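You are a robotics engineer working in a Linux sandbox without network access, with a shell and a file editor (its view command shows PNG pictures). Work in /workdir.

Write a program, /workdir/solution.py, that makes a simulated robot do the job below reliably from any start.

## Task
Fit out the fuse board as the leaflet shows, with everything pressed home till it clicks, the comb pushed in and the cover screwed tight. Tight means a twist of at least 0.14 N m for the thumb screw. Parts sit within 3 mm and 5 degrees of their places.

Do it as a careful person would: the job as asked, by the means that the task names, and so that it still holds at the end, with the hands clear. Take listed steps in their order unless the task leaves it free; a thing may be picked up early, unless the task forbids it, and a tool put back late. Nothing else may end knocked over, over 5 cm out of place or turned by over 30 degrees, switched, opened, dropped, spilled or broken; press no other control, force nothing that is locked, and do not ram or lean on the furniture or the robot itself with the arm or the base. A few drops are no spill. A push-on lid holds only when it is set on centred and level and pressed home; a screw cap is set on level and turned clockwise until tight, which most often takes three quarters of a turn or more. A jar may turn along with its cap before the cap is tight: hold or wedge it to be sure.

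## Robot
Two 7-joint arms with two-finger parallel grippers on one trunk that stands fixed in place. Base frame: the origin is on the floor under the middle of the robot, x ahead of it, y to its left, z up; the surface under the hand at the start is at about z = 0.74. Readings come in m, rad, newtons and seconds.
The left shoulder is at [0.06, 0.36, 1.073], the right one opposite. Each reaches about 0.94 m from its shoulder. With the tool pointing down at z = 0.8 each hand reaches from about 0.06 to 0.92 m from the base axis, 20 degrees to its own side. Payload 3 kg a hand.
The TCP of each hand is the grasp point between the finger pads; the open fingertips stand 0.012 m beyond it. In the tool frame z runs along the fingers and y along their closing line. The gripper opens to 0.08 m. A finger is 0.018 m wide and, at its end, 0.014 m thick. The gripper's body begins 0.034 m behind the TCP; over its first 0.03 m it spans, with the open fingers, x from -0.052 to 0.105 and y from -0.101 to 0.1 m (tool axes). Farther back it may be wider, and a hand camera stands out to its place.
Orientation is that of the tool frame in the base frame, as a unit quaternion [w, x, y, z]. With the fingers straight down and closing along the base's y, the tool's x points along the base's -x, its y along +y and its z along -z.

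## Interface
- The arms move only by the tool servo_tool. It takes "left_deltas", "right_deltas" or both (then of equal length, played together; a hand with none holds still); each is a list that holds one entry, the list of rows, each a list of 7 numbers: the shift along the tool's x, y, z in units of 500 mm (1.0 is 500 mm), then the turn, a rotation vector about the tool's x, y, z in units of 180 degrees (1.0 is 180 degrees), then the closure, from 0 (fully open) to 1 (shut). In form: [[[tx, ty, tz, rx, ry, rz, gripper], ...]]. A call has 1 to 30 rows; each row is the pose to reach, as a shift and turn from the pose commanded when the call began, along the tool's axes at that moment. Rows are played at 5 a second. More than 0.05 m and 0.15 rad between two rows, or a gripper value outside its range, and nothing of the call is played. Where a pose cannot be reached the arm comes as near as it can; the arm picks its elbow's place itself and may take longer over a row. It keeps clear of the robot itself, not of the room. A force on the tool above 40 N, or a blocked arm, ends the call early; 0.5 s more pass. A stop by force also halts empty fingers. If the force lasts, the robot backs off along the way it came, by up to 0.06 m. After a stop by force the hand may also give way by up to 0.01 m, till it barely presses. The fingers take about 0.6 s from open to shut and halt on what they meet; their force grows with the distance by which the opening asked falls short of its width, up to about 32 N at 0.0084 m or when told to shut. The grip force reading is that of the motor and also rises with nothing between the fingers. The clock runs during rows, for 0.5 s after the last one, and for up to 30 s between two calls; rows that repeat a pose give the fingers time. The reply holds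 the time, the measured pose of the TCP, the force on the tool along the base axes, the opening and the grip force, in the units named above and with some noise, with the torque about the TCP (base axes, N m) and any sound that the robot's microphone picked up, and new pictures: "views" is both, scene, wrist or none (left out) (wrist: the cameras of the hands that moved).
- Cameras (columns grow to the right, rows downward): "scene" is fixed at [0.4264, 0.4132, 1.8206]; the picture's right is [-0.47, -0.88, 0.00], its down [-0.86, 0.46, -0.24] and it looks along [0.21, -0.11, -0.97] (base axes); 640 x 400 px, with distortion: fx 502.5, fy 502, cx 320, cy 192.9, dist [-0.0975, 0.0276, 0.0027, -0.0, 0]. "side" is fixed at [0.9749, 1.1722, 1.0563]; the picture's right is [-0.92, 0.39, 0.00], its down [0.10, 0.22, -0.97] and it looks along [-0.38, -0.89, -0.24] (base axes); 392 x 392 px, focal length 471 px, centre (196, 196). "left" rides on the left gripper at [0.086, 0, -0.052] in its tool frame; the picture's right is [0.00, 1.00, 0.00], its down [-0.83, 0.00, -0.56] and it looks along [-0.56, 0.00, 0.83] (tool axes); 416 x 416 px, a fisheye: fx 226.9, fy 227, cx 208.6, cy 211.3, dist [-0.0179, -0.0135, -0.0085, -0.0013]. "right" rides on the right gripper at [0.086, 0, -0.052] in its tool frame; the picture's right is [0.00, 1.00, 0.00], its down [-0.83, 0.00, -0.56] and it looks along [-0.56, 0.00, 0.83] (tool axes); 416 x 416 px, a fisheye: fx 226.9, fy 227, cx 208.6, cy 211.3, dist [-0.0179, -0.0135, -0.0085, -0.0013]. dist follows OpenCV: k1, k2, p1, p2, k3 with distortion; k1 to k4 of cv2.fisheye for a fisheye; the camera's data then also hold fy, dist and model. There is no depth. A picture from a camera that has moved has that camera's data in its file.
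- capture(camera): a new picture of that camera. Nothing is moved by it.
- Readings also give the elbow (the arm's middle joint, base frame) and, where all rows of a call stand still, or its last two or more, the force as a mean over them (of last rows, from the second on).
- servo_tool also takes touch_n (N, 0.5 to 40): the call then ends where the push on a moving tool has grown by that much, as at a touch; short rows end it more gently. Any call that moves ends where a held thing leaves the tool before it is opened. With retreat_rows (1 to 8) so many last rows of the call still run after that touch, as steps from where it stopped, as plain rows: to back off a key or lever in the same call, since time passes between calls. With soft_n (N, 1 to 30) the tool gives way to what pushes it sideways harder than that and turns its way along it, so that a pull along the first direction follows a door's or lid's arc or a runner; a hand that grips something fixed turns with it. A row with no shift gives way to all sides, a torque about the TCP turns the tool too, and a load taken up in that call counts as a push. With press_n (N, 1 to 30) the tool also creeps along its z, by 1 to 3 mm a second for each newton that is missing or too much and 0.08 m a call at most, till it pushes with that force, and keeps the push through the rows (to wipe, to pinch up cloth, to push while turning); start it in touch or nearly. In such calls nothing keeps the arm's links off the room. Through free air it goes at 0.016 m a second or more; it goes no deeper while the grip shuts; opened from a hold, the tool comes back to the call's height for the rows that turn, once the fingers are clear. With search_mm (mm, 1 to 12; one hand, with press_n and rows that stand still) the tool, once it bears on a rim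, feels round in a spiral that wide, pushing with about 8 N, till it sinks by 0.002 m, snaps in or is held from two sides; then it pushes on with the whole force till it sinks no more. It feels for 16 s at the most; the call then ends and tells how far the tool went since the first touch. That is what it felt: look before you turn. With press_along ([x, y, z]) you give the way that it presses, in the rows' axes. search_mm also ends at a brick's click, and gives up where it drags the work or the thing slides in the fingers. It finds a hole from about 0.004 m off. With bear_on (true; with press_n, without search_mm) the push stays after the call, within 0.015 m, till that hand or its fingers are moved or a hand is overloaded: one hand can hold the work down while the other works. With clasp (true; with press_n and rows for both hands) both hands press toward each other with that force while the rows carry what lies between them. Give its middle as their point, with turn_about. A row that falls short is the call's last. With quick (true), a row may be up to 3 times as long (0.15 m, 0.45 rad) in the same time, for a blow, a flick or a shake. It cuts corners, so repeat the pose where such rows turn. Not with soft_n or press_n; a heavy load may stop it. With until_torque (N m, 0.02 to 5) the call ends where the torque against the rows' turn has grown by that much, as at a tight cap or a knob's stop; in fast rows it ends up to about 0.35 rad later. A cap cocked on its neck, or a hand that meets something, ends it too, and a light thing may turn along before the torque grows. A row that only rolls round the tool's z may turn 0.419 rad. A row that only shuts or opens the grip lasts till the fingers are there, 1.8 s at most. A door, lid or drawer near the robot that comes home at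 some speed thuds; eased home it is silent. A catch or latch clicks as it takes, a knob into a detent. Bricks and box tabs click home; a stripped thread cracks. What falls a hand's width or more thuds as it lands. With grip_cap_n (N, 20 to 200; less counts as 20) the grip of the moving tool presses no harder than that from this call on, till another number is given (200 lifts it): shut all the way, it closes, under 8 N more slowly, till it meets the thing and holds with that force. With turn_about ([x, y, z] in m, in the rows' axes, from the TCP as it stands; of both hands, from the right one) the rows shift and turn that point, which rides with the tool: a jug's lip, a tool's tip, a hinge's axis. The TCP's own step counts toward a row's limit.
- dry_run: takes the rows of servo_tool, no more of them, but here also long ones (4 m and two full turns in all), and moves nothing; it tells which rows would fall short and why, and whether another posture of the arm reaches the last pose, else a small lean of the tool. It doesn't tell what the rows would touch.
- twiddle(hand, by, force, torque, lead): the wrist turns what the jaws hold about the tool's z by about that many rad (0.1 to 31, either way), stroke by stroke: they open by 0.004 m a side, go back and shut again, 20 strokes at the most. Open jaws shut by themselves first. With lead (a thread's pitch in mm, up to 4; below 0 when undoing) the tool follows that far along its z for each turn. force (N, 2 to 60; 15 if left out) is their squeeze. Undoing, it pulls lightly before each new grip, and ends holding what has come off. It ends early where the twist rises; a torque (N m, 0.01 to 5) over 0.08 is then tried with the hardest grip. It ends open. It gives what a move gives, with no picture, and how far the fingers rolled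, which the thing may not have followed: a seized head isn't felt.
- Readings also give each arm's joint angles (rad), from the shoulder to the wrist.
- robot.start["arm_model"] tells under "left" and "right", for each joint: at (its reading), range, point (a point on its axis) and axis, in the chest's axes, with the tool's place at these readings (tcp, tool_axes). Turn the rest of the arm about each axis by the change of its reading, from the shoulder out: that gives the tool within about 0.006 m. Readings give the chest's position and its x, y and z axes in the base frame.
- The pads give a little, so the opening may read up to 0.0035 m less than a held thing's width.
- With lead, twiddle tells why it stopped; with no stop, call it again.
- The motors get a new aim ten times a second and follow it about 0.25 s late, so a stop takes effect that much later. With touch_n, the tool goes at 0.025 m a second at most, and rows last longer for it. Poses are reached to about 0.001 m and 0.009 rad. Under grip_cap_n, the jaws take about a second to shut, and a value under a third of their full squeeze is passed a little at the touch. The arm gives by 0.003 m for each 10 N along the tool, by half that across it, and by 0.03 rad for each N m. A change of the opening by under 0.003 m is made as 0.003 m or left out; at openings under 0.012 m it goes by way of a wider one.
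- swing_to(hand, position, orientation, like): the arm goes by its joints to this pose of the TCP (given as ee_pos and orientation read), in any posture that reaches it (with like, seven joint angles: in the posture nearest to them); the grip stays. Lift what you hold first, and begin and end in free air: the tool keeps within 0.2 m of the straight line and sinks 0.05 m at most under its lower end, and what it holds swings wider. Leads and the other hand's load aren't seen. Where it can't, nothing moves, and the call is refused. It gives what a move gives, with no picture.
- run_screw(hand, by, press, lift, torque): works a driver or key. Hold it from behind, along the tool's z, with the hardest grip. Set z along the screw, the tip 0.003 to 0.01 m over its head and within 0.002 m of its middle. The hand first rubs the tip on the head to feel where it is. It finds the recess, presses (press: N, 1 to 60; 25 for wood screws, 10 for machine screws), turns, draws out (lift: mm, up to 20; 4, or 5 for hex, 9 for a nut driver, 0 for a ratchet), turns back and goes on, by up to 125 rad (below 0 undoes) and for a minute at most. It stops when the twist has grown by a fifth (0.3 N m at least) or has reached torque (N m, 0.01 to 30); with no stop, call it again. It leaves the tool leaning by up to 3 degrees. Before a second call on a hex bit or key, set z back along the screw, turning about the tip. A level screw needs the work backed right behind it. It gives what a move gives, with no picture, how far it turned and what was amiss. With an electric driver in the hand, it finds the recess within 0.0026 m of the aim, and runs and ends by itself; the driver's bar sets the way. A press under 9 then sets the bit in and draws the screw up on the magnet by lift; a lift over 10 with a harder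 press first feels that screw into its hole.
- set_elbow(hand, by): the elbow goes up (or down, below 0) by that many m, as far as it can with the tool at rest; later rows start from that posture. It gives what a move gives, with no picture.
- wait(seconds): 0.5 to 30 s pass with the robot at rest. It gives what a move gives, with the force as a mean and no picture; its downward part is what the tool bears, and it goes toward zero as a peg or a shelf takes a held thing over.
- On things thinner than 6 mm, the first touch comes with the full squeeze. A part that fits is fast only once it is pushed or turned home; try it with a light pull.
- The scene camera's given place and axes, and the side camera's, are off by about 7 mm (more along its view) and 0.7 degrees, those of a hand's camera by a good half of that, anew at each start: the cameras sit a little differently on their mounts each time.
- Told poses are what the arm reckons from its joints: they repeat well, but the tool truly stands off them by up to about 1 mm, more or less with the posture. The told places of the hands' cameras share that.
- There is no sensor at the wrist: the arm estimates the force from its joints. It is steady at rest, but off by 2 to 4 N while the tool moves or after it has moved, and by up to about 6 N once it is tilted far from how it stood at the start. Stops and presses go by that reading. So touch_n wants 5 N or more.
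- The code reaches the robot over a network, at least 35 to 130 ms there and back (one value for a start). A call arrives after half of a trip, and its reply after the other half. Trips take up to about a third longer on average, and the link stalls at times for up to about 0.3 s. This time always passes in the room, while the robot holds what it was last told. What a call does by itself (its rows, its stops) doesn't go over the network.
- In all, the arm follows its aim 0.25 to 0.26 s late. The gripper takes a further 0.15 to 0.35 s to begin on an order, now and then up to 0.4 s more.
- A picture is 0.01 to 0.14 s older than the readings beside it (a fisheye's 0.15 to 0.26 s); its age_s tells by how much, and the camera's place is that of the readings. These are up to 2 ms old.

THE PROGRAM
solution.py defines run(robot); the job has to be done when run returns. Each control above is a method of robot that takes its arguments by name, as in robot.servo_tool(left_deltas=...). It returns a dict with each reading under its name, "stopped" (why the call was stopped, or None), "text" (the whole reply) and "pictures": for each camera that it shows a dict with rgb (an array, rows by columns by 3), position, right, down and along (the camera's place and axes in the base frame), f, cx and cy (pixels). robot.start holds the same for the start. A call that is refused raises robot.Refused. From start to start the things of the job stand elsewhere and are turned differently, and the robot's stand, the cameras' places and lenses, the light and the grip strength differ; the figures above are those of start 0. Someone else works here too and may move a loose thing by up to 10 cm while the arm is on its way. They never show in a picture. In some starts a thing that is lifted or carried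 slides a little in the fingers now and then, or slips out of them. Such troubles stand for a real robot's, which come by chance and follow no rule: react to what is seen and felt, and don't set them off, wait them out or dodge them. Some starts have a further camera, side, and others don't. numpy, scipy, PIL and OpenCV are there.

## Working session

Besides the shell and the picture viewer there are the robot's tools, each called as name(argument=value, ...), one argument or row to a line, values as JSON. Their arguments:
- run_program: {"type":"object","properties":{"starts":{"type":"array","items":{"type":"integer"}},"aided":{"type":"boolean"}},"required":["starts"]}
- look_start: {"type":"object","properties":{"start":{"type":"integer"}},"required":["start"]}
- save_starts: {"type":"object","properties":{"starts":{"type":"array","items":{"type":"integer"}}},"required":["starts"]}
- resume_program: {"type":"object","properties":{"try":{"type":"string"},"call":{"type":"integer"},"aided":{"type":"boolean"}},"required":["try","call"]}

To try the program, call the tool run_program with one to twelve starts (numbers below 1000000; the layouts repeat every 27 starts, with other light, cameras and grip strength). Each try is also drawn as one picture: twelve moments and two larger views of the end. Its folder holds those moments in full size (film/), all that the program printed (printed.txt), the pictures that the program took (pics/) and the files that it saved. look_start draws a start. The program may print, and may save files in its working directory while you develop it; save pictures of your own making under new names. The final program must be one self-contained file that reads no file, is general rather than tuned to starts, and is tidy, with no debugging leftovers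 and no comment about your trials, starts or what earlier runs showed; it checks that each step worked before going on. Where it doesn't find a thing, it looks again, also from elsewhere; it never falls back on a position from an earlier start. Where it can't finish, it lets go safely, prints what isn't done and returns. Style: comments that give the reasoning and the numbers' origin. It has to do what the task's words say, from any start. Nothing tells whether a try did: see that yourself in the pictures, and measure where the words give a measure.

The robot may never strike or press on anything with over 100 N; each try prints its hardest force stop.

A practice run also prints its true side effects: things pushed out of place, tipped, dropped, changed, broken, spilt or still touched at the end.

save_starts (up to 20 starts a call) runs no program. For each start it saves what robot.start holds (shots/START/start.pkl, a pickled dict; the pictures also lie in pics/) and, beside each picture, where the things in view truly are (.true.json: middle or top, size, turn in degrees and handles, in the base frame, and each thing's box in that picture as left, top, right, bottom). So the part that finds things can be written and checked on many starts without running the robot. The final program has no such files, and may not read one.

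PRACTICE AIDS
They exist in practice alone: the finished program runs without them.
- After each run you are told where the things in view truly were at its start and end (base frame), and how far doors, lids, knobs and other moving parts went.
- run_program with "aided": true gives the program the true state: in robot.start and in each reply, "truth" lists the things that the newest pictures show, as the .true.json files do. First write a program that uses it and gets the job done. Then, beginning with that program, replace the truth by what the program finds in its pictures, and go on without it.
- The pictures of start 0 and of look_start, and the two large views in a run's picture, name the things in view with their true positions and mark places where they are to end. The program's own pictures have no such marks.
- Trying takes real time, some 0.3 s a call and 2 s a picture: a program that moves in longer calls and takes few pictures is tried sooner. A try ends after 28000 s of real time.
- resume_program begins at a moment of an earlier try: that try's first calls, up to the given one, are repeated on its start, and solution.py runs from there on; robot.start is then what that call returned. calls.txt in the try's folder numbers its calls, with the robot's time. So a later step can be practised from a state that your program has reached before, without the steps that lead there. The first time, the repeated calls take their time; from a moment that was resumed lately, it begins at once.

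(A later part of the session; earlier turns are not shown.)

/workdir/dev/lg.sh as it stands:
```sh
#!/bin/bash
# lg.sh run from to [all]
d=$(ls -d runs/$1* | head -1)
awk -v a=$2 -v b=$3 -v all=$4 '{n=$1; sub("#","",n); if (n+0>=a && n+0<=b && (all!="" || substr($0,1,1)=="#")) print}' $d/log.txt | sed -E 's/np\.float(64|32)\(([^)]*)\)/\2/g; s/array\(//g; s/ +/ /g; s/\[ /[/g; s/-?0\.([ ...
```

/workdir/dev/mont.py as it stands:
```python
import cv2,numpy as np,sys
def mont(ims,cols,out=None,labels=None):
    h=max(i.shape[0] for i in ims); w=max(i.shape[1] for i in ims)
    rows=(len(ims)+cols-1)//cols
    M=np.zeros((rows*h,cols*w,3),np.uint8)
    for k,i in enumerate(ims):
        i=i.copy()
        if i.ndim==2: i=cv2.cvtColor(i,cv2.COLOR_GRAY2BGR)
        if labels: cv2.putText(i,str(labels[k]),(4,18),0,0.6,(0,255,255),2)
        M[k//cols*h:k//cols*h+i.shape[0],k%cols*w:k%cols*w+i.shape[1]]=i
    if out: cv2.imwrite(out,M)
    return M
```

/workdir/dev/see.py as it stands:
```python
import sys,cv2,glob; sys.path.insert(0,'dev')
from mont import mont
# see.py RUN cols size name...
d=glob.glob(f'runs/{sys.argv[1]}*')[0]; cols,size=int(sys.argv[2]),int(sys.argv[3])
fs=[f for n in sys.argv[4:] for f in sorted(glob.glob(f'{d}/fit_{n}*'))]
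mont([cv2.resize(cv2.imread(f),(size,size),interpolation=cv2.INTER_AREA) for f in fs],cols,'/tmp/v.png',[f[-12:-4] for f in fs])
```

View /tmp/v.png

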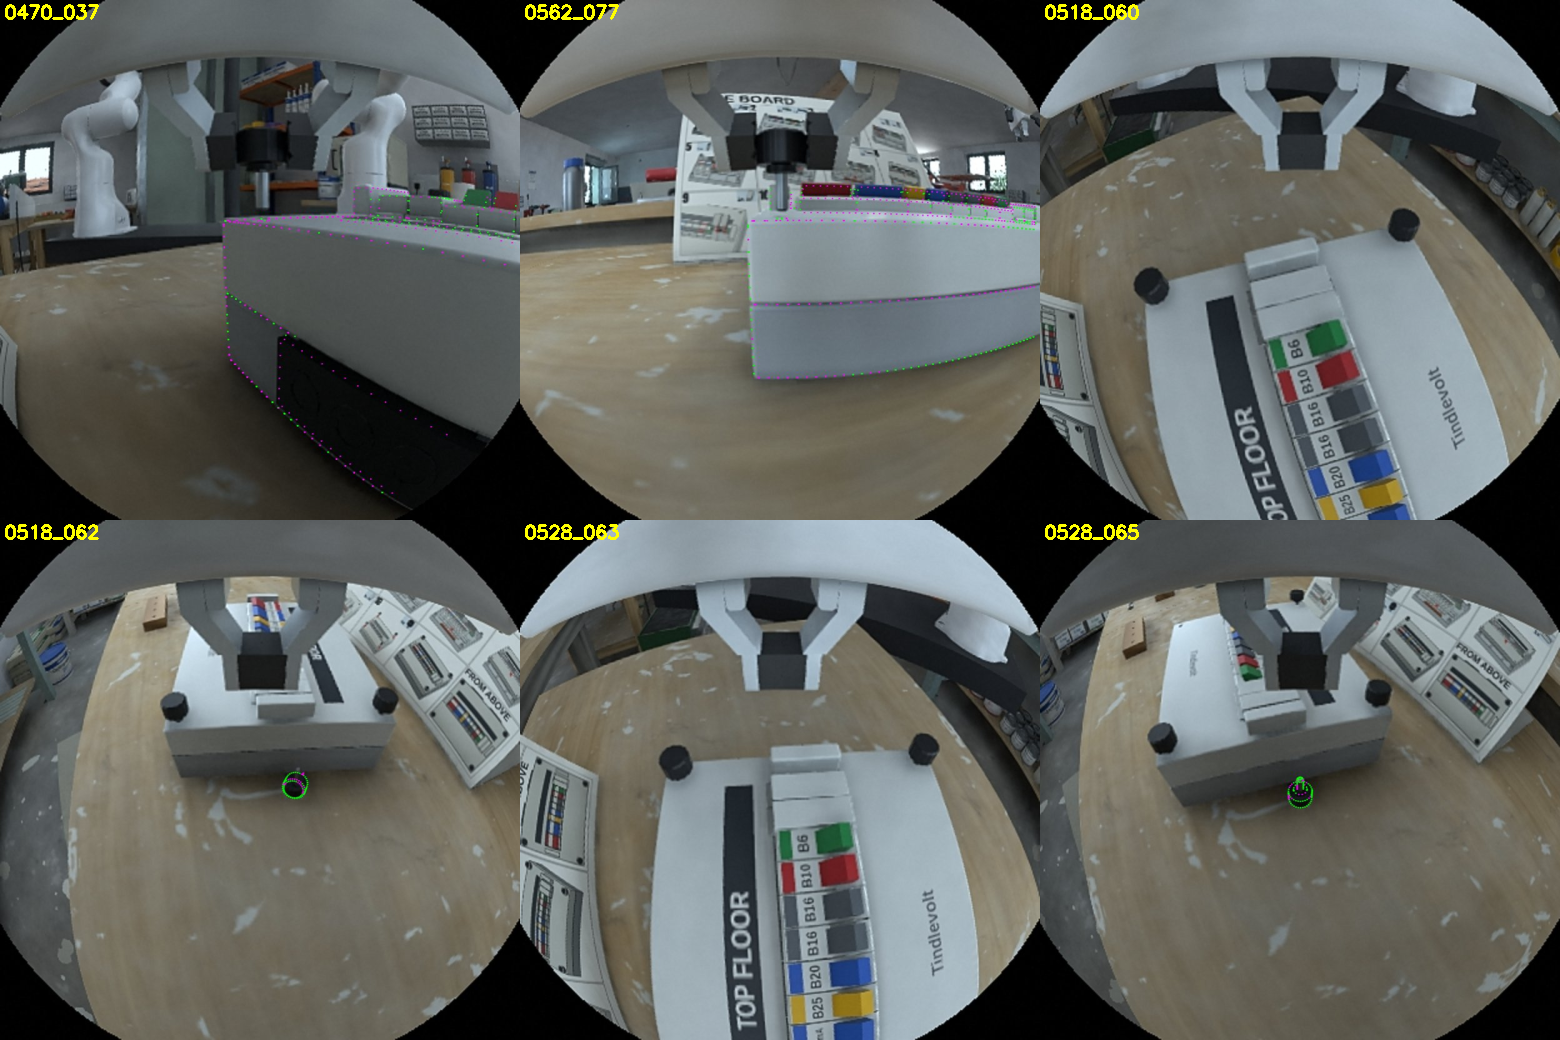

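```bash
cd /workdir && cat src/50_search.py
```

```text
# --------------------------------------------------------------------------------------
# Finding things. A pose is good when it explains pixels that the known things do not.
# --------------------------------------------------------------------------------------

EDGE = len(PAINTS)  # an edge in the picture is treated like one more paint
FACES = [spin(), spin(x=np.pi), spin(x=np.pi / 2), spin(x=-np.pi / 2), spin(y=np.pi / 2), spin(y=-np.pi / 2)]


def slants(count):
    """Turns that bring evenly spread sides of a thing to the top (a Fibonacci spiral)."""
    return [spin(y=np.arccos(1 - 2 * (k + 0.5) / count)) @ spin(z=2.39996 * k) for k in range(count)]


def look_alikes(shape):
    """The quarter and half turns about its bulk after which a shape fills about the same room."""
    size, middle = shape.high - shape.low, shift(*shape.skin[0].mean(0))
    turns = [face @ spin(z=k * np.pi / 2) for face in FACES for k in range(4)]
    return [middle @ turn @ inverse(middle) for turn in turns
            if np.linalg.norm(abs(turn[:3, :3]) @ size - size) < 0.3 * np.linalg.norm(size)]


def balance(camera, views):
    """Sets the camera's gains so that the bench's wood, the warmest third of the room, looks usual."""
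    rgb = np.concatenate([v.smooth[v.sight()[::2, ::2].ravel() > 1][::3] for v in views])
    colour = tint(rgb)
    lit = colour[:, 2] > np.percentile(colour[:, 2], 25)
    warm = lit & (colour[:, 0] > np.percentile(colour[lit, 0], 65))
    for _ in range(4):
        warm = (abs(colour - np.median(colour[warm], 0)) < (0.08, 0.04, 0.5)).all(1)
    # From high up the hand shades the bench less, and the wood looks a tenth brighter.
    camera.gain = 1.1 * RGB[PAINT["wood"]] / np.median(rgb[warm], 0)


class Layer:
    """One view on the coarse grid, with what the known things should look like in it."""

    def __init__(self, view):
        self.view, self.pose = view, view.pose
        self.eye = self.pose[:3, 3]
        self.rays = view.camera.grid_rays @ self.pose[:3, :3].T
        self.match = view.match()
        self.edges, self.fresh = view.edginess(), np.ones(len(self.rays))
        self.sight = view.sight()[::2, ::2].ravel()
        self.depth = (self.eye[2] - BENCH + 4 * MM) / np.maximum(-self.rays[:, 2], 1e-3)
        self.explained = self.match[PAINT["wood"]].copy()

    def explain(self, shape, T):
        depth, paint, _ = cast([(shape, T)], self.eye, self.rays)
        near = np.flatnonzero(depth < self.depth)
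        printed = np.isin(paint[near], PRINTED)
        self.depth[near], self.explained[near] = depth[near], np.maximum(self.match[paint[near], near], printed)
        # The thing's own edges and print are no sign of another thing.
        index, distance = self.lookup(apply(T, shape.points))
        known = np.zeros((self.view.camera.coarse,) * 2, np.uint8)
        known.flat[np.r_[near[printed], index[distance < self.depth[index] + 6 * MM]]] = 1
        self.fresh[cv2.dilate(known, np.ones((3, 3))).ravel() > 0] = 0.2

    def lookup(self, points):
        """The coarse pixel of each point, and its distance: endless where it is out of sight."""
        camera = self.view.camera
        local = apply(inverse(self.pose).astype(np.float32), points)
        pixels = np.clip(camera.pixels(local) / 2 + 0.5, 0, camera.coarse - 1).astype(np.int32)
        index = pixels[..., 1] * camera.coarse + pixels[..., 0]
        distance = np.sqrt(np.einsum("...k,...k", local, local))
        return index, np.where(distance < self.sight[index], distance, np.inf)

    def news(self, paint):
        """How much better this paint explains each pixel than the known things do."""
        return self.edges * self.fresh if paint == EDGE else self.match[paint] - 0.7 * self.explained


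class Bench:
    """A map of the bench top around the box: where the pictures show wood at its height."""

    STEP, SIZE = 10 * MM, 120

    def __init__(self, search, box):
        size = self.SIZE, self.SIZE
        self.low = box[:2, 3] - self.STEP * self.SIZE / 2
        cells = np.indices(size).reshape(2, -1).T * self.STEP + self.low
        self.points = np.c_[cells, np.full(len(cells), BENCH)]
        wood, bright_wood, seen = np.zeros((3, len(cells)))
        for layer in search.layers:
            index, distance = layer.lookup(self.points)
            shows = distance < np.minimum(layer.depth[index], 0.8)
            # Parts of the floor have the wood's hue, but only half its brightness.
            bright = (tint(layer.view.smooth[index] * layer.view.camera.gain)[:, 2] - 4.2) / 0.3
            wood += shows * layer.match[PAINT["wood"], index]
            bright_wood += shows * layer.match[PAINT["wood"], index] * bright.clip(0, 1)
            seen += shows
        wood, bright_wood, seen = (a.reshape(size) for a in (wood, bright_wood, seen))
        slopes = np.stack(np.gradient(bright_wood / (seen + 1e-9)), -1) * ndimage.binary_erosion(seen)[..., None]

        def edge(bearing):
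            """The line across this bearing where the wood ends most clearly: for how many cells, and how far off."""
            outward = spin(z=bearing * DEG)[:2, 0]
            lines = np.rint((cells - box[:2, 3]) @ outward / self.STEP).astype(int).clip(0)
            drops = np.convolve(np.bincount(lines, -slopes.reshape(-1, 2) @ outward), (0.5, 1, 0.5), "same")
            drops[:15] = 0  # nearer than the box's corners
            return (drops.max(), drops.argmax() * self.STEP) if drops.max() > 15 else (0, 1)

        # The top is a rectangle; a side that shows no edge runs on out of reach.
        edges = np.array([edge(bearing) for bearing in range(360)]).reshape(4, 90, 2)
        yaw = edges[..., 0].sum(0).argmax()
        ahead, behind = edges[:, yaw, 1].reshape(2, 2)
        self.frame = shift(*box[:3, 3]) @ spin(z=yaw * DEG) @ shift(*(ahead - behind) / 2)
        self.halves = (ahead + behind) / 2
        # What the known things hide is bare once they are gone. Closing takes out splashes of paint.
        bare = ndimage.binary_closing(wood >= 0.55 * seen, iterations=2)
        self.room = np.minimum(ndimage.distance_transform_edt(bare).ravel() * self.STEP, self.margin(self.points))

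    def margin(self, points):
        """How far inside the bench's edge each point is."""
        offsets = (points[..., :2] - self.frame[:2, 3]) @ self.frame[:2, :2]
        return (self.halves - abs(offsets)).min(-1)


class Search:
    """Looks for things in a set of pictures, given the (shape, pose) of those already known."""

    def __init__(self, views, known=()):
        self.layers = [Layer(view) for view in views]
        self.known = []
        for shape, T in known:
            self.explain(shape, T)

    def explain(self, shape, T):
        self.known.append((shape, T))
        for layer in self.layers:
            layer.explain(shape, T)

    def nearest(self, shape, T, count=5):
        """The layers that show most of this shape from closest by."""
        points = apply(T, shape.skin[0][:30])
        nearness = np.array([np.mean(1 / layer.lookup(points)[1]) for layer in self.layers])
        return [self.layers[i] for i in np.argsort(-nearness)[:count] if nearness[i] > 0.7]

    def shows(self, shape, T):
        """Whether at least two of the pictures have a good part of this shape in plain view."""
        points = apply(T, shape.skin[0][:100])
        lookups = [(layer, *layer.lookup(points)) for layer in self.layers]
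        return sum(np.mean(distance < np.minimum(layer.depth[index], 0.45)) > 0.6
                   for layer, index, distance in lookups) > 1

    def set_region(self, middle, reach, height, step, floor=BENCH):
        """Lays a grid of voxels over a level square, and notes where each one shows."""
        self.low, self.step = np.array([*(middle[:2] - reach), floor]), step
        self.counts = np.ceil(np.array([2 * reach, 2 * reach, height]) / step).astype(int)
        voxels = np.indices(self.counts[::-1], np.float32).reshape(3, -1)[::-1].T * np.float32(step) + np.float32(self.low)
        self.shown = []
        for layer in self.layers:
            # Slice by slice, and in short numbers, to spare the memory.
            index, distance = map(np.concatenate, zip(*map(layer.lookup, np.split(voxels, self.counts[2]))))
            seen = distance < 0.65
            self.shown.append((seen, index[seen].astype(np.uint16), distance[seen].astype(np.float16)))

    def volumes(self, paints):
        """Per paint, the news at each voxel: the mean over the views, near ones counting more."""
        sums = np.zeros((len(paints), self.counts.prod()), np.float32)
        total = np.full(self.counts.prod(), 0.5, np.float32)
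        for layer, (seen, index, distance) in zip(self.layers, self.shown):
            seen, index, distance = np.flatnonzero(seen), index.astype(int), distance.astype(np.float32)
            weight = (distance < np.float32(layer.depth + self.step)[index]) / distance
            total[seen] += weight
            for row, paint in zip(sums, paints):
                row[seen] += weight * layer.news(paint)[index]
        return dict(zip(paints, (sums / total).reshape(-1, *self.counts[::-1])))

    def template(self, shape, slant):
        """(paint, weight of each point, points about the shape's middle) for a slanted shape."""
        points, paints, facing = shape.skin
        shows = facing @ slant[2, :3] > -0.5
        shares = np.bincount(paints[shows]) / shows.sum()
        weights = np.sqrt(shares) * (shares > 0.01)
        groups = [(p, weights[p] / weights.sum(), points[shows & (paints == p)][:int(15 + 50 * shares[p])])
                  for p in np.flatnonzero(weights)]
        # Without air around it, a shape would fit anywhere inside a larger thing of its colour.
        around = shape.points + 2.5 * self.step * unit((shape.points - shape.middle))
        around = around[shape.distances(around).min(0) > self.step]
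        groups += [(shares.argmax(), -0.6, around[::len(around) // 50 + 1]),
                   (EDGE, 0.4, shape.points[::len(shape.points) // 50 + 1])]
        return [(p, w / len(points), (points - shape.middle) @ slant[:3, :3].T) for p, w, points in groups]

    def guesses(self, shape, slants, levels, allowed, count, crowd):
        """The best few poses by the voxels' news, for all turns about the vertical."""
        step, found = self.step, []
        templates = [self.template(shape, slant) for slant in slants]
        volumes = self.volumes(sorted({group[0] for template in templates for group in template}))
        pad = int(np.linalg.norm(shape.high - shape.middle) / step) + 3
        nx, ny, nz = self.counts
        tallest = max(np.ptp(shape.corners @ slant[2, :3]) for slant in slants)
        more = max(0, int(tallest / step) + 4 + levels - nz)
        padded = {p: np.pad(v, ((0, more), (pad, pad), (pad, pad))) for p, v in volumes.items()}
        xs, ys = np.meshgrid(*(self.low[k] + step * np.arange(self.counts[k]) for k in (0, 1)))
        forbidden = np.where(allowed(np.dstack([xs, ys, np.full_like(xs, BENCH)])), 0, -9).astype(np.float32)
        turns = 18 if len(slants) > 40 else int(np.clip(4 * shape.radius / step, 24, 72))
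        for slant, template in zip(slants, templates):
            height = -((shape.corners - shape.middle) @ slant[2, :3]).min()
            for yaw in np.arange(turns) * 2 * np.pi / turns:
                turn = spin(z=yaw)
                score = np.tile(forbidden, (levels, 1, 1))
                for paint, weight, points in template:
                    cells = np.rint((apply(turn, points) + height * UP) / step).astype(int) + (pad, pad, 0)
                    score += weight * sum(padded[paint][z:z + levels, y:y + ny, x:x + nx]
                                          for x, y, z in np.maximum(cells, 0).tolist())
                for _ in range(4):
                    z, y, x = np.unravel_index(score.argmax(), score.shape)
                    middle = self.low + step * np.array([x, y, z]) + height * UP
                    found.append((score[z, y, x], shift(*middle) @ turn @ slant @ shift(*-shape.middle)))
                    score[:, max(y - pad // 2, 0):y + pad // 2 + 1, max(x - pad // 2, 0):x + pad // 2 + 1] = -9
        # No single place may take up all the guesses, and nothing hangs in the air.
        chosen, middles = [], np.zeros((0, 3))
        below = Relief(self.known, step) if levels > 1 else None
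        for score, T in sorted(found, key=lambda f: -f[0]):
            middle = apply(T, shape.middle)
            neighbours = (np.linalg.norm(middles - middle, axis=1) < shape.radius).sum()
            if (len(chosen) < count and score > -4 and neighbours < count / crowd
                    and (not below or below.headroom(shape, T[:3, :3], T[None, :3, 3])[0] < 2.5 * step)):
                chosen.append(T)
                middles = np.r_[middles, [middle]]
        return chosen

    def colour_gain(self, shape, T):
        """How much of its outline the shape explains anew, and whether its mark fits (0 to 1).

        Small coloured patches tell the parts apart, so they count for more than their area.
        """
        gains, areas = np.zeros((2, len(PAINTS)))
        marked, marks, surroundings = 0.4 * 2, 2, [np.zeros(4)]
        main = np.bincount(shape.skin[1]).argmax()
        for layer in self.nearest(shape, T):
            depth, paint, _ = cast([(shape, T)], layer.eye, layer.rays)
            covered = np.flatnonzero(depth < layer.sight)
            shown = covered[depth[covered] < layer.depth[covered] + 2 * MM]
            match = layer.match[paint[shown], shown]
            weight = depth[shown]
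            areas += np.bincount(paint[covered], depth[covered], len(PAINTS))
            gains += np.bincount(paint[shown], weight * (match - 0.7 * layer.explained[shown]), len(PAINTS))
            # A narrow strip of the mark's colour is blurred into its neighbours, and counts for little.
            inner = cv2.blur(np.float32(paint == shape.mark).reshape(layer.view.camera.coarse, -1), (3, 3)).ravel()[shown] ** 4
            marked, marks = marked + inner @ match, marks + inner.sum()
            outline = (depth < layer.sight).reshape(layer.view.camera.coarse, -1).astype(np.uint8)
            ring = (cv2.dilate(outline, np.ones((7, 7))) > cv2.dilate(outline, np.ones((3, 3)))).ravel()
            ring = np.flatnonzero(ring & (layer.sight > 1))
            surroundings.append(np.maximum(layer.match[main, ring] - layer.explained[ring], 0))
        weights = np.sqrt(areas) + 1e-9
        gain = (gains / weights).sum() / weights.sum() - 0.7 * np.concatenate(surroundings).mean()
        return gain, min(1, marked / marks / 0.4)

    def edge_marks(self, shape, T):
        """For each visible edge point: how well a picture shows it, and whether that is news (both 0 to 1)."""
        marks = [np.zeros((2, 0))]
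        for layer in self.nearest(shape, T):
            edges = Edges(layer.view, shape, T, self.known)
            if len(edges.points):
                offset, weight, _ = edges.measure(T, 2)
                marks.append([weight * np.exp(-offset ** 2), layer.fresh[layer.lookup(apply(T, edges.points))[0]]])
        return np.concatenate(marks, 1)

    def edge_support(self, shape, T):
        """The share of the shape's visible edges that the pictures show within a pixel."""
        shown = self.edge_marks(shape, T)[0]
        return shown.sum() / (len(shown) + 5)

    def gap(self, shape, T):
        """How far the shape hangs above the bench and the known things; below zero, how deep it is in them."""
        points = apply(T, shape.points)
        gaps = [points[:, 2].min() - BENCH]
        for other, X in self.known:
            gaps += [other.distances(apply(inverse(X), points)).min(), shape.distances(apply(inverse(T) @ X, other.skin[0])).min()]
        return min(gaps)

    def refine(self, shape, T, slack, reaches=(6, 4, 3, 2, 1.5)):
        views = [layer.view for layer in self.nearest(shape, T)]
        return fit(shape, T, views, self.known, slack, reaches=reaches)

    def polish(self, shape, T, axes, frame=None):
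        """Shifts and turns the shape in ever smaller steps for as long as its colours fit better.

        The axes (0 to 2 shift, 3 to 5 turn) are those of `frame`, as in `fit`.
        """
        best = np.prod(self.colour_gain(shape, T))
        for size in shape.radius * np.array([0.16, 0.08, 0.04, 0.02]):
            for axis, sign in itertools.product(axes * 2, (-1, 1)):
                change = np.eye(6)[axis] * sign * size
                for _ in range(4):
                    pivot = shift(*apply(T, shape.middle)) if frame is None else frame
                    moved = pivot @ pose(change[:3], change[3:] / shape.radius) @ inverse(pivot) @ T
                    gain = np.prod(self.colour_gain(shape, moved))
                    if gain <= best:
                        break
                    best, T = gain, moved
        return T

    def merit(self, shape, T):
        gain, marked = self.colour_gain(shape, T)
        return (gain + self.edge_support(shape, T)) * marked

    def evidence(self, shape, poses):
        """For comparing poses by their edges. As a share, the support would favour a pose that hides
        its edges. Here each point counts by how far it beats chance, 0.3."""
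        marks = [self.edge_marks(shape, T) for T in poses]
        return np.array([(shown - 0.3) @ fresh for shown, fresh in marks]) / (max(m.shape[1] for m in marks) + 5)

    def worths(self, shape, poses):
        """The merits of poses that are to be compared."""
        gains, marked = np.transpose([self.colour_gain(shape, T) for T in poses])
        return (gains + 0.3 + self.evidence(shape, poses)) * marked

    def relocate(self, shape, T):
        """The merit and the pose of a shape that is expected within a few millimetres of T."""
        near = self.refine(shape, T, LYING)
        if self.edge_support(shape, near) < 0.5:
            far = self.refine(shape, T, LYING, (16, 12, 9, 6, 4, 3, 2, 1.5))
            near = max(near, far, key=lambda X: self.edge_support(shape, X))
        return self.merit(shape, near), near

    def find(self, shape, slants, allowed, levels=1, count=4):
        """The merit and the pose of the best place for this shape, of so many guesses that are fitted.

        With one level it lies on the region's floor; with more, it may be up to that many voxels above.
        """
        guesses = self.guesses(shape, slants, levels, allowed, 40 * min(levels, 3), 4 if levels == 1 else 2)
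        guesses.sort(key=lambda T: -np.prod(self.colour_gain(shape, T)))
        slack, axes = (LYING, [0, 1, 5]) if levels == 1 else (LOOSE, [0, 1, 2, 3, 4, 5])

        def fitted(poses):
            return [T for T in (self.refine(shape, T, slack) for T in poses) if allowed(apply(T, shape.middle))]

        found = [pose()] + fitted(guesses[:count])
        if max(self.merit(shape, T) for T in found) < 1:
            # In doubt, the first guesses get a better fit, and the best one of each other place its chance.
            middles = np.array([apply(T, shape.middle) for T in guesses])
            elsewhere = [T for k, T in enumerate(guesses)
                         if k >= count and np.linalg.norm(middles[:k] - middles[k], axis=1).min() > shape.radius]
            found += fitted([self.polish(shape, T, axes) for T in guesses[:2]] + elsewhere[:4])
        T = found[self.worths(shape, found).argmax()]
        return self.merit(shape, T), T
```

```bash
cd /workdir && sed -n '/^class Edges/,$p' src/40_camera.py
```

```text
class Edges:
    """The edge points of a shape that one picture should show, with their expected contrast."""

    def __init__(self, view, shape, T, others):
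        self.view = view
        to_camera = inverse(view.pose)
        own, along = shape.edges(apply(inverse(T), view.pose[:3, 3]))
        points = apply(to_camera @ T, own)
        pixels, distance, seen = view.find(points)
        step = along @ (to_camera @ T)[:3, :3].T * distance[:, None] * 1e-3
        along = view.camera.pixels(points + step) - pixels
        # Edges that point at the camera have no usable direction in the picture.
        keep = np.flatnonzero(seen & (np.linalg.norm(along, axis=1) > 0.3e-3 * view.camera.focal[0]))
        along = unit(along[keep])
        across = along[:, ::-1] * (1, -1)
        rays = view.camera.rays(pixels[keep] + across * np.array([0, -0.7, 0.7])[:, None, None])
        things = [(s, to_camera @ X) for s, X in [(shape, T), *others]]
        depth, paint, _ = (a.reshape(3, -1) for a in cast(things, np.zeros(3), rays.reshape(-1, 3)))
        shown = depth[0] > distance[keep] - 0.5 * MM
        paint = np.where(paint == NOTHING, PAINT["wood"], paint)[:, shown]
        self.points = own[keep[shown]]
        self.along, self.across = along[shown], across[shown]
        # Shading changes brightness by a third or so, hence only more than that is expected.
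        contrast = LOG_RGB[paint[2]] - LOG_RGB[paint[1]]
        contrast -= np.clip(contrast.mean(1, keepdims=True), -0.3, 0.3)
        self.signed = (np.linalg.norm(contrast, axis=1) > 0.12) & (paint != PAINT["gloss"]).all(0)
        self.contrast = unit(contrast)

    def measure(self, T, reach):
        """Per point: the offset in pixels to the picture's edge, that edge's weight, and how
        the offset changes with a shift of the point in the base frame."""
        view = self.view
        camera_pose = view.pose
        points = apply(inverse(camera_pose) @ T, self.points)
        pixels = view.camera.pixels(points)
        steps = np.arange(-reach - 1, reach + 1.01, 0.5)
        strip = (pixels[:, None, None] + steps[:, None, None] * self.across[:, None, None]
                 + np.array([-1.2, 0, 1.2])[:, None] * self.along[:, None, None])
        profile = sample(view.rgb, strip).mean(2)
        slope = (profile[:, 2:] - profile[:, :-2]) / (0.85 * profile.mean(1, keepdims=True) + 25)
        response = np.where(self.signed[:, None], np.einsum("nsc,nc->ns", slope, self.contrast),
                            0.6 * np.linalg.norm(slope, axis=2))
        before, middle, after = response[:, :-2], response[:, 1:-1], response[:, 2:]
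        peaks = np.where((middle >= before) & (middle > after), middle, 0)
        steps = steps[2:-2]
        best = np.arange(len(peaks)), (peaks * np.exp(-(steps / reach) ** 2)).argmax(1)
        bend = 2 * middle[best] - before[best] - after[best] + 1e-9
        offset = steps[best[1]] + 0.25 * np.clip((after[best] - before[best]) / bend, -1, 1)
        weight = np.clip((peaks[best] - 0.02) / 0.1, 0, 1)
        moved = view.camera.pixels(points[:, None] + 1e-5 * camera_pose[:3, :3]) - pixels[:, None]
        return offset, weight, np.einsum("nkc,nc->nk", moved, self.across) / 1e-5


def twist_rows(points, gradient, frame):
    """Change of each offset with a small shift and turn of the points in the given frame."""
    gradient = gradient @ frame[:3, :3]
    return np.c_[gradient, np.cross(apply(inverse(frame), points), gradient)]


def robust(offset, weight, reach):
    """Weights for least squares: edges are good to about 0.8 px, and stray ones fade out."""
    return weight / (1 + (offset / (0.3 * reach)) ** 2) / 0.8 ** 2


# How far a pose may move in a fit (x, y, z in m, then turns in rad).
LYING = (0.02, 0.02, 1e-5, 1e-5, 1e-5, 0.3)
LOOSE = (0.02, 0.02, 0.02, 0.3, 0.3, 0.3)


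def fit(shape, T, views, others=(), slack=LYING, frame=None, reaches=(4, 3, 2, 1.5, 1.5)):
    """The pose near T that lays the shape's edges on those of the pictures.

    `slack` holds in `frame`: the base's axes at the shape's middle, unless one is given.
    """
    frame = pose(apply(T, shape.middle)) if frame is None else frame
    prior = np.diag(1 / np.square(slack))
    start, change = T, np.zeros(6)
    for round_, reach in enumerate(reaches):
        if round_ % 2 == 0:
            edges = [e for e in (Edges(v, shape, T, others) for v in views) if len(e.points)]
        normal, pull = prior.copy(), -prior @ change
        for e in edges:
            offset, weight, gradient = e.measure(T, reach)
            rows = twist_rows(apply(T, e.points), gradient, frame)
            weight = robust(offset, weight, reach)
            normal += rows.T @ (rows * weight[:, None])
            pull += rows.T @ (weight * offset)
        change += np.linalg.solve(normal, pull)
        T = frame @ pose(change[:3], change[3:]) @ inverse(frame) @ start
    return T


def calibrate(camera, shape, T, views, others=()):
    """Finds the camera's true seat together with the pose of a level thing seen from all sides."""
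    # The task gives the seat's error as about 4 mm and 0.4 degrees, and as more along the view.
    prior = np.diag(1 / np.square([0.02, 0.02, 1e-5, 1e-5, 1e-5, 0.1] + [0.004, 0.004, 0.012] + [0.007] * 3))
    for reach in (24, 24, 20, 20, 16, 16, 12, 12, 8, 8, 6, 4, 3, 2, 2, 1.5, 1.5):
        frame = pose(T[:3, 3])
        normal = prior.copy()
        pull = -prior @ np.r_[np.zeros(6), camera.error[:3, 3], turn_of(camera.error)]
        for view in views:
            e = Edges(view, shape, T, others)
            if len(e.points):
                offset, weight, gradient = e.measure(T, reach)
                points = apply(T, e.points)
                rows = np.c_[twist_rows(points, gradient, frame), -twist_rows(points, gradient, view.pose)]
                weight = robust(offset, weight, reach)
                normal += rows.T @ (rows * weight[:, None])
                pull += rows.T @ (weight * offset)
        change = np.linalg.solve(normal, pull)
        T = frame @ pose(change[:3], change[3:6]) @ inverse(frame) @ T
        camera.error = camera.error @ pose(change[6:9], change[9:])
    return T
```

```bash
cd /workdir && cat dev/off.py; cat dev/holdlib.py | head -40; grep -h -B2 "box is not where" runs/02[6-9]_*/log.txt runs/03*/log.txt | grep -E "newest|measure box" | sed -E 's/moved=//; s/ +/ /g' | paste - - | cut -c1-150
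```

```text
# offline helpers
import sys,glob,json,pickle,time
for _f in sorted(glob.glob('/workdir/src/[1-8]*.py')): exec(compile(open(_f).read(),_f,'exec'))
STATE=''
exec(open('/workdir/dev/dbg.py').read())
import builtins; print=builtins.print
def out(line,show=False):
    if VERBOSE: builtins.print(line)
VERBOSE=False
def snap(*a,**k): pass
def keep(*a): pass
sys.path.insert(0,'/workdir/dev')
from mont import mont
STARTS=[0,1,2,3,4,5,8,11,13,16,17,21]
class Fake:
    Refused=KeyError
    def __init__(s,n=0): s.start=pickle.load(open(f'/workdir/shots/{n}/start.pkl','rb'))
def job_from(path):
    st=pickle.load(open(path,'rb')); r=Fake(); r.start={**r.start,**st['start'],'pictures':{'left':{**st['pic'],'rgb':np.zeros((416,416,3))}}}
    job=Job(r); load_state(job,st)
    V=[View(job.camera,dict(rgb=v['rgb'],position=v['told'][:3,3],right=v['told'][:3,0],down=v['told'][:3,1],along=v['told'][:3,2]),[(hand_shape(round(v['opening']/MM),False),v['tool'])]) for v in st.get('views',[])]
    return job,V,st
def draw(view,things,others=(),k=2):
    im=cv2.resize(view.rgb[...,::-1].astype(np.uint8),None,fx=k,fy=k,interpolation=cv2.INTER_CUBIC)
    for i,(s,T) in enumerate(things):
        e=Edges(view,s,T,things[:i]+things[i+1:]+list(others))
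        if not len(e.points): continue
        o,w,_=e.measure(T,2)
        for p,oo,ww in zip(view.camera.pixels(apply(inverse(view.pose)@T,e.points)),o,w):
            cv2.circle(im,tuple(int(x) for x in ((p+.5)*k-.5)*8),5,(0,255,0) if ww>.2 and abs(oo)<1 else (255,0,255),-1,cv2.LINE_AA,3)
    return im[::-1,::-1].copy()
def pic_views(d,cam,first=0,last=9999,opening=80):
    """views from a run's pics folder"""
    V=[]
    for f in sorted(glob.glob(f'{d}/pics/*_left.json'),key=lambda x:int(x.split('/')[-1].split('_')[0])):
        n=int(f.split('/')[-1].split('_')[0])
        if not first<=n<=last: continue
        j=json.load(open(f)); j['rgb']=cv2.imread(f[:-5]+'.png')[...,::-1]
        told=pose(j['position'],np.transpose([j['right'],j['down'],j['along']]))
        seat=pose((0.086,0,-0.052),np.transpose([[0,1,0],[-0.829,0,-0.559],[-0.559,0,0.829]]))
        v=View(cam,j,[(hand_shape(opening,False),told@inverse(seat))]); v.n=n; V.append(v)
    return V
exec(open('/workdir/dev/off.py').read())
CASES=pickle.load(open('/workdir/dev/holdset.pkl','rb'))
_jobs={}
def load_case(c):
    if c['state'] not in _jobs:
        _jobs.clear(); _jobs[c['state']]=job_from(c['state'])[0]
    job=_jobs[c['state']]; part=[p for p in job.parts if p.name==c['name']][0]
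    d=c['pic'].split('/pics')[0].split('/fit_')[0]
    raw=c['pic'].endswith('png')
    j=json.load(open(c['pic'][:-4]+'.json' if raw else sorted(glob.glob(d+'/pics/*_left.json'))[0]))
    im=cv2.imread(c['pic'])
    if not raw:
        im=im[::-1,::-1].copy(); a=im.astype(int); med=cv2.medianBlur(im,7).astype(int)
        dots=abs((a[...,1]-(a[...,0]+a[...,2])/2)-(med[...,1]-(med[...,0]+med[...,2])/2))>9
        im=cv2.inpaint(im,cv2.dilate(dots.astype(np.uint8),np.ones((2,2))),2,cv2.INPAINT_TELEA)
        im=cv2.resize(im,None,fx=.5,fy=.5,interpolation=cv2.INTER_AREA)
    j['rgb']=im[...,::-1]
    told=pose(j['position'],np.transpose([j['right'],j['down'],j['along']]))
    seat=pose((0.086,0,-0.052),np.transpose([[0,1,0],[-0.829,0,-0.559],[-0.559,0,0.829]]))
    tool=told@inverse(seat)
    view=View(job.camera,j,[(hand_shape(round(c['opening']),False),tool)])
    known=job.solids(part) if raw else []
    job.arm.pose=tool; job.arm.opening=c['opening']*MM; job.held=part; job.in_hand=inverse(c['grasp'])
    return job,part,view,tool,known
#194 measure box merit=0.0 edges=0.0 [0. 0. 0. 0. 0. 0.]	#207 measure box merit=0.0 edges=0.0 [0. 0. 0. 0. 0. 0.]
#36 measure box merit=1.06 edges=0.29 [-0.6 0.6 0. -0. 0. 0. ]	#70 measure box merit=0.88 edges=0.22 [-2.4 0.1 0. -0. 0. -0.1]
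#360 measure box merit=-0.34 edges=0.05 [ 0.8 1.1 -0. -0. -0. -0.5]	#396 measure box merit=0.79 edges=0.29 [-0.5 -2.3 0. 0. 0. 0.5]
#407 measure box merit=0.6 edges=0.44 [ 0.4 0.7 0. 0. -0. 0.1]	#436 measure box merit=0.6 edges=0.42 [ 1.6 0.3 0. -0. -0. 0.2]
#459 measure box merit=0.41 edges=0.17 [ 0.5 -3.3 0. 0. 0. -1.6]	#459 newest merit=0.41 edges=0.17 sees=1
#412 measure box merit=0.82 edges=0.27 [-0.4 -2.3 0. 0. 0. 1.6]	#412 newest merit=0.83 edges=0.2 sees=1
#423 measure box merit=0.59 edges=0.38 [ 0.9 1.3 0. -0. -0. 0.4]	#423 newest merit=0.65 edges=0.42 sees=1
#433 measure box merit=0.57 edges=0.38 [-0.6 -1. 0. 0. -0. 0.5]	#433 newest merit=0.7 edges=0.48 sees=1
#443 measure box merit=0.55 edges=0.36 [-1.4 -1. 0. 0. -0. 0.6]	#443 newest merit=0.65 edges=0.43 sees=1
#453 measure box merit=0.57 edges=0.39 [ 0. -1.2 0. 0. 0. 0.3]	#453 newest merit=0.67 edges=0.45 sees=1
#463 measure box merit=0.53 edges=0.35 [-0.4 -1. 0. 0. -0. 0.8]	#463 newest merit=0.64 edges=0.42 sees=1
#473 measure box merit=0.55 edges=0.36 [-1.8 -1.1 0. 0. -0. 0.6]	#473 newest merit=0.66 edges=0.45 sees=1
#483 measure box merit=0.58 edges=0.39 [ 0.2 -0.6 0. 0. 0. 0.4]	#483 newest merit=0.7 edges=0.47 sees=1
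#493 measure box merit=0.55 edges=0.37 [ 0.5 -1. 0. 0. 0. 0.5]	#493 newest merit=0.67 edges=0.45 sees=1
#504 measure box merit=0.46 edges=0.29 [-0.5 -1. 0. 0. -0. 1.4]	#504 newest merit=0.53 edges=0.33 sees=1
#514 measure box merit=0.56 edges=0.37 [-1.1 -0.9 0. -0. -0. 0.6]	#514 newest merit=0.67 edges=0.45 sees=1
#525 measure box merit=0.53 edges=0.34 [ 0.2 -1.1 0. 0. -0. 0.8]	#525 newest merit=0.64 edges=0.42 sees=1
#536 measure box merit=0.52 edges=0.34 [ 0.1 -0.9 0. -0. -0. 0.5]	#536 newest merit=0.62 edges=0.4 sees=1
#546 measure box merit=0.59 edges=0.39 [ 0.1 -0.6 0. 0. 0. 0.6]	#546 newest merit=0.69 edges=0.47 sees=1
#557 measure box merit=0.54 edges=0.35 [-0.9 -1.1 0. 0. -0. 0.7]	#557 newest merit=0.63 edges=0.42 sees=1
#567 measure box merit=0.48 edges=0.3 [-0.9 -0.9 0. 0. -0. 0.9]	#567 newest merit=0.54 edges=0.33 sees=1
#578 measure box merit=0.55 edges=0.36 [-0.2 -0.8 0. -0. 0. 0.5]	#578 newest merit=0.66 edges=0.44 sees=1
#589 measure box merit=0.57 edges=0.38 [ 0.1 -0.9 0. 0. 0. 0.4]	#589 newest merit=0.68 edges=0.46 sees=1
#600 measure box merit=0.54 edges=0.36 [ 0.2 -1.4 0. 0. -0. 0.8]	#600 newest merit=0.64 edges=0.42 sees=1
#611 measure box merit=0.52 edges=0.33 [ 0.4 -0.8 0. -0. -0. 0.6]	#611 newest merit=0.56 edges=0.36 sees=1
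#621 measure box merit=0.58 edges=0.39 [-0.5 -0.9 0. 0. 0. 0.6]	#621 newest merit=0.69 edges=0.47 sees=1
#632 measure box merit=0.53 edges=0.35 [-0.4 -1.4 0. 0. 0. 0.6]	#632 newest merit=0.62 edges=0.41 sees=1
#643 measure box merit=0.56 edges=0.37 [ 0.3 -1.2 0. 0. -0. 0.6]	#643 newest merit=0.67 edges=0.46 sees=1
#654 measure box merit=0.56 edges=0.37 [ 0.2 -1.1 0. -0. 0. 0.4]	#654 newest merit=0.7 edges=0.48 sees=1
#470 measure box merit=0.85 edges=0.38 [-0.1 0.2 0. 0. -0. -0.2]	#470 newest merit=0.48 edges=0.22 sees=1
#483 measure box merit=0.86 edges=0.39 [ 0. 0.2 0. 0. -0. -0.1]	#483 newest merit=0.47 edges=0.22 sees=1
#562 measure box merit=1.01 edges=0.37 [ 0.1 -0.1 0. -0. -0. -0.1]	#562 newest merit=0.83 edges=0.23 sees=1
```

```bash
cd /workdir && W=170 dev/lg.sh 035_start29 499 519 all | grep -v -E "twist|newest" | cut -c1-150; grep "screw 4" runs/035_start29/log.txt | head -8 | cut -c1-200; python dev/see.py 035_start29 3 460 0502 0504 0505 0506 0508 0510
```

```text
 499 servo l t960 p[636. 125. 882.3] f[0.7 -2.1 2.9] o24.8 j[0.3 0 -2.7] 
#499 skip tighten 
#499 HOME thumb screw 3 
#499 STATE 19 real=314.52
#499 plan thumb screw 4 hold=(20.8, [0 , -13.5, 31.6, -69.3, 69.3, 69.3]), 28, 20, None)
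 500 servo l t970 p[736.1 254.8 868.4] f[-0.5 -3.6 3.5] o27.8 j[0.1 0.2 -1.6] 
 501 servo l t975 p[829.1 378.2 856. ] f[-0.4 -1.7 1.8] o27.8 j[-0.1 0.4 -0.5] 
 502 servo l t976 p[834.1 384. 855.5] f[0 0.2 3.7] o27.8 j[-0.1 0.4 -0.5] 
#503 measure thumb screw 4 m1.33 e0.6 [0.3 0 0.2 0 -0.2 0 ]
 504 servo l t980 touch_n=8 p[833.3 384.3 788. ] f[-0.4 -1.2 3.1] o27.8 j[-0.1 0.4 -0.5] 
#505 measure thumb screw 4 m1.36 e0.59 [0.1 0 -0.1 0 -0.4 0 ]
 506 servo l t982 touch_n=8 p[834.6 384.7 762.2] f[-0.6 0 3.8] o27.8 j[-0.1 0.4 -0.5] 
 507 servo l t983 p[834.5 384.6 762.2] f[-0.7 -0.1 3.8] o18.0 j[-0.1 0.4 -0.5] 
#507 gripped left opening=18.0 width=19.8 force=[-0.6 0 3.7]
 508 servo l t985 p[834.7 384.4 859.3] f[1.3 -0.6 3.1] o18.0 j[-0.2 0.5 -0.5] 
 509 servo l t989 p[561.7 187.3 857.9] f[0.6 0 3.2] o30.0 j[-0.2 0.2 -0.4] 
#509 DROP thumb screw 4 carry box=[154. -34. 105.]
 510 servo l t990 p[561.8 187.3 857.8] f[0.2 0.4 2.5] o0.0 j[-0.2 0.2 -0.4] 
#510 !! dropped
 511 servo l t991 p[561.7 187.5 868.9] f[0.7 -1. 2.4] o0.0 j[-0.2 0.2 -0.4] 
 512 servo l t996 p[586.4 207.1 900.4] f[-0.3 -1.2 1.7] o0.0 j[0.1 0 -2.5] 
 513 servo l t997 p[585.5 206.4 900.2] f[0.5 -0.5 2.1] o0.0 j[0.1 0 -2.5] 
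 515 servo l t1001 p[534.4 233. 899.7] f[3.5 -1.1 3.5] o0.0 j[-0.1 0 -1. ] 
 517 servo l t1006 p[512.5 175.5 900.3] f[2. 1.4 1.4] o0.0 j[-0.1 0 0.9] 
#518 review box m1.29
#518 seek thumb screw 4 found=[(0.82, [586.0, 173.5, 737.5, 17.1, -65.6, -11.7])]
#518 plan thumb screw 4 hold=None
#518 drag thumb screw 4 tool=[565.7 167.3 771.9 -45.5 154.1 8. ] step=[-29.4 -19. 0 ] room=4.0
 519 servo l t1038 p[565.1 166.9 849.2] f[1.6 -0.2 2.2] o0.0 j[-0.4 -0.5 1.5] 
#385 review thumb screw 4 merit=1.31
#478 review thumb screw 4 merit=1.26
#499 plan thumb screw 4 hold=(20.8, array([  0. , -13.5,  31.6, -69.3,  69.3,  69.3]), 28, 20, None)
#503 measure thumb screw 4 merit=1.33 edges=0.6 moved=[ 0.3 -0.   0.2  0.  -0.2 -0. ]
#505 measure thumb screw 4 merit=1.36 edges=0.59 moved=[ 0.1  0.  -0.1  0.  -0.4  0. ]
#509 DROP thumb screw 4 carry box=[154. -34. 105.]
#518 seek thumb screw 4 found=[(0.82, [586.0, 173.5, 737.5, 17.1, -65.6, -11.7])]
#518 plan thumb screw 4 hold=None
```

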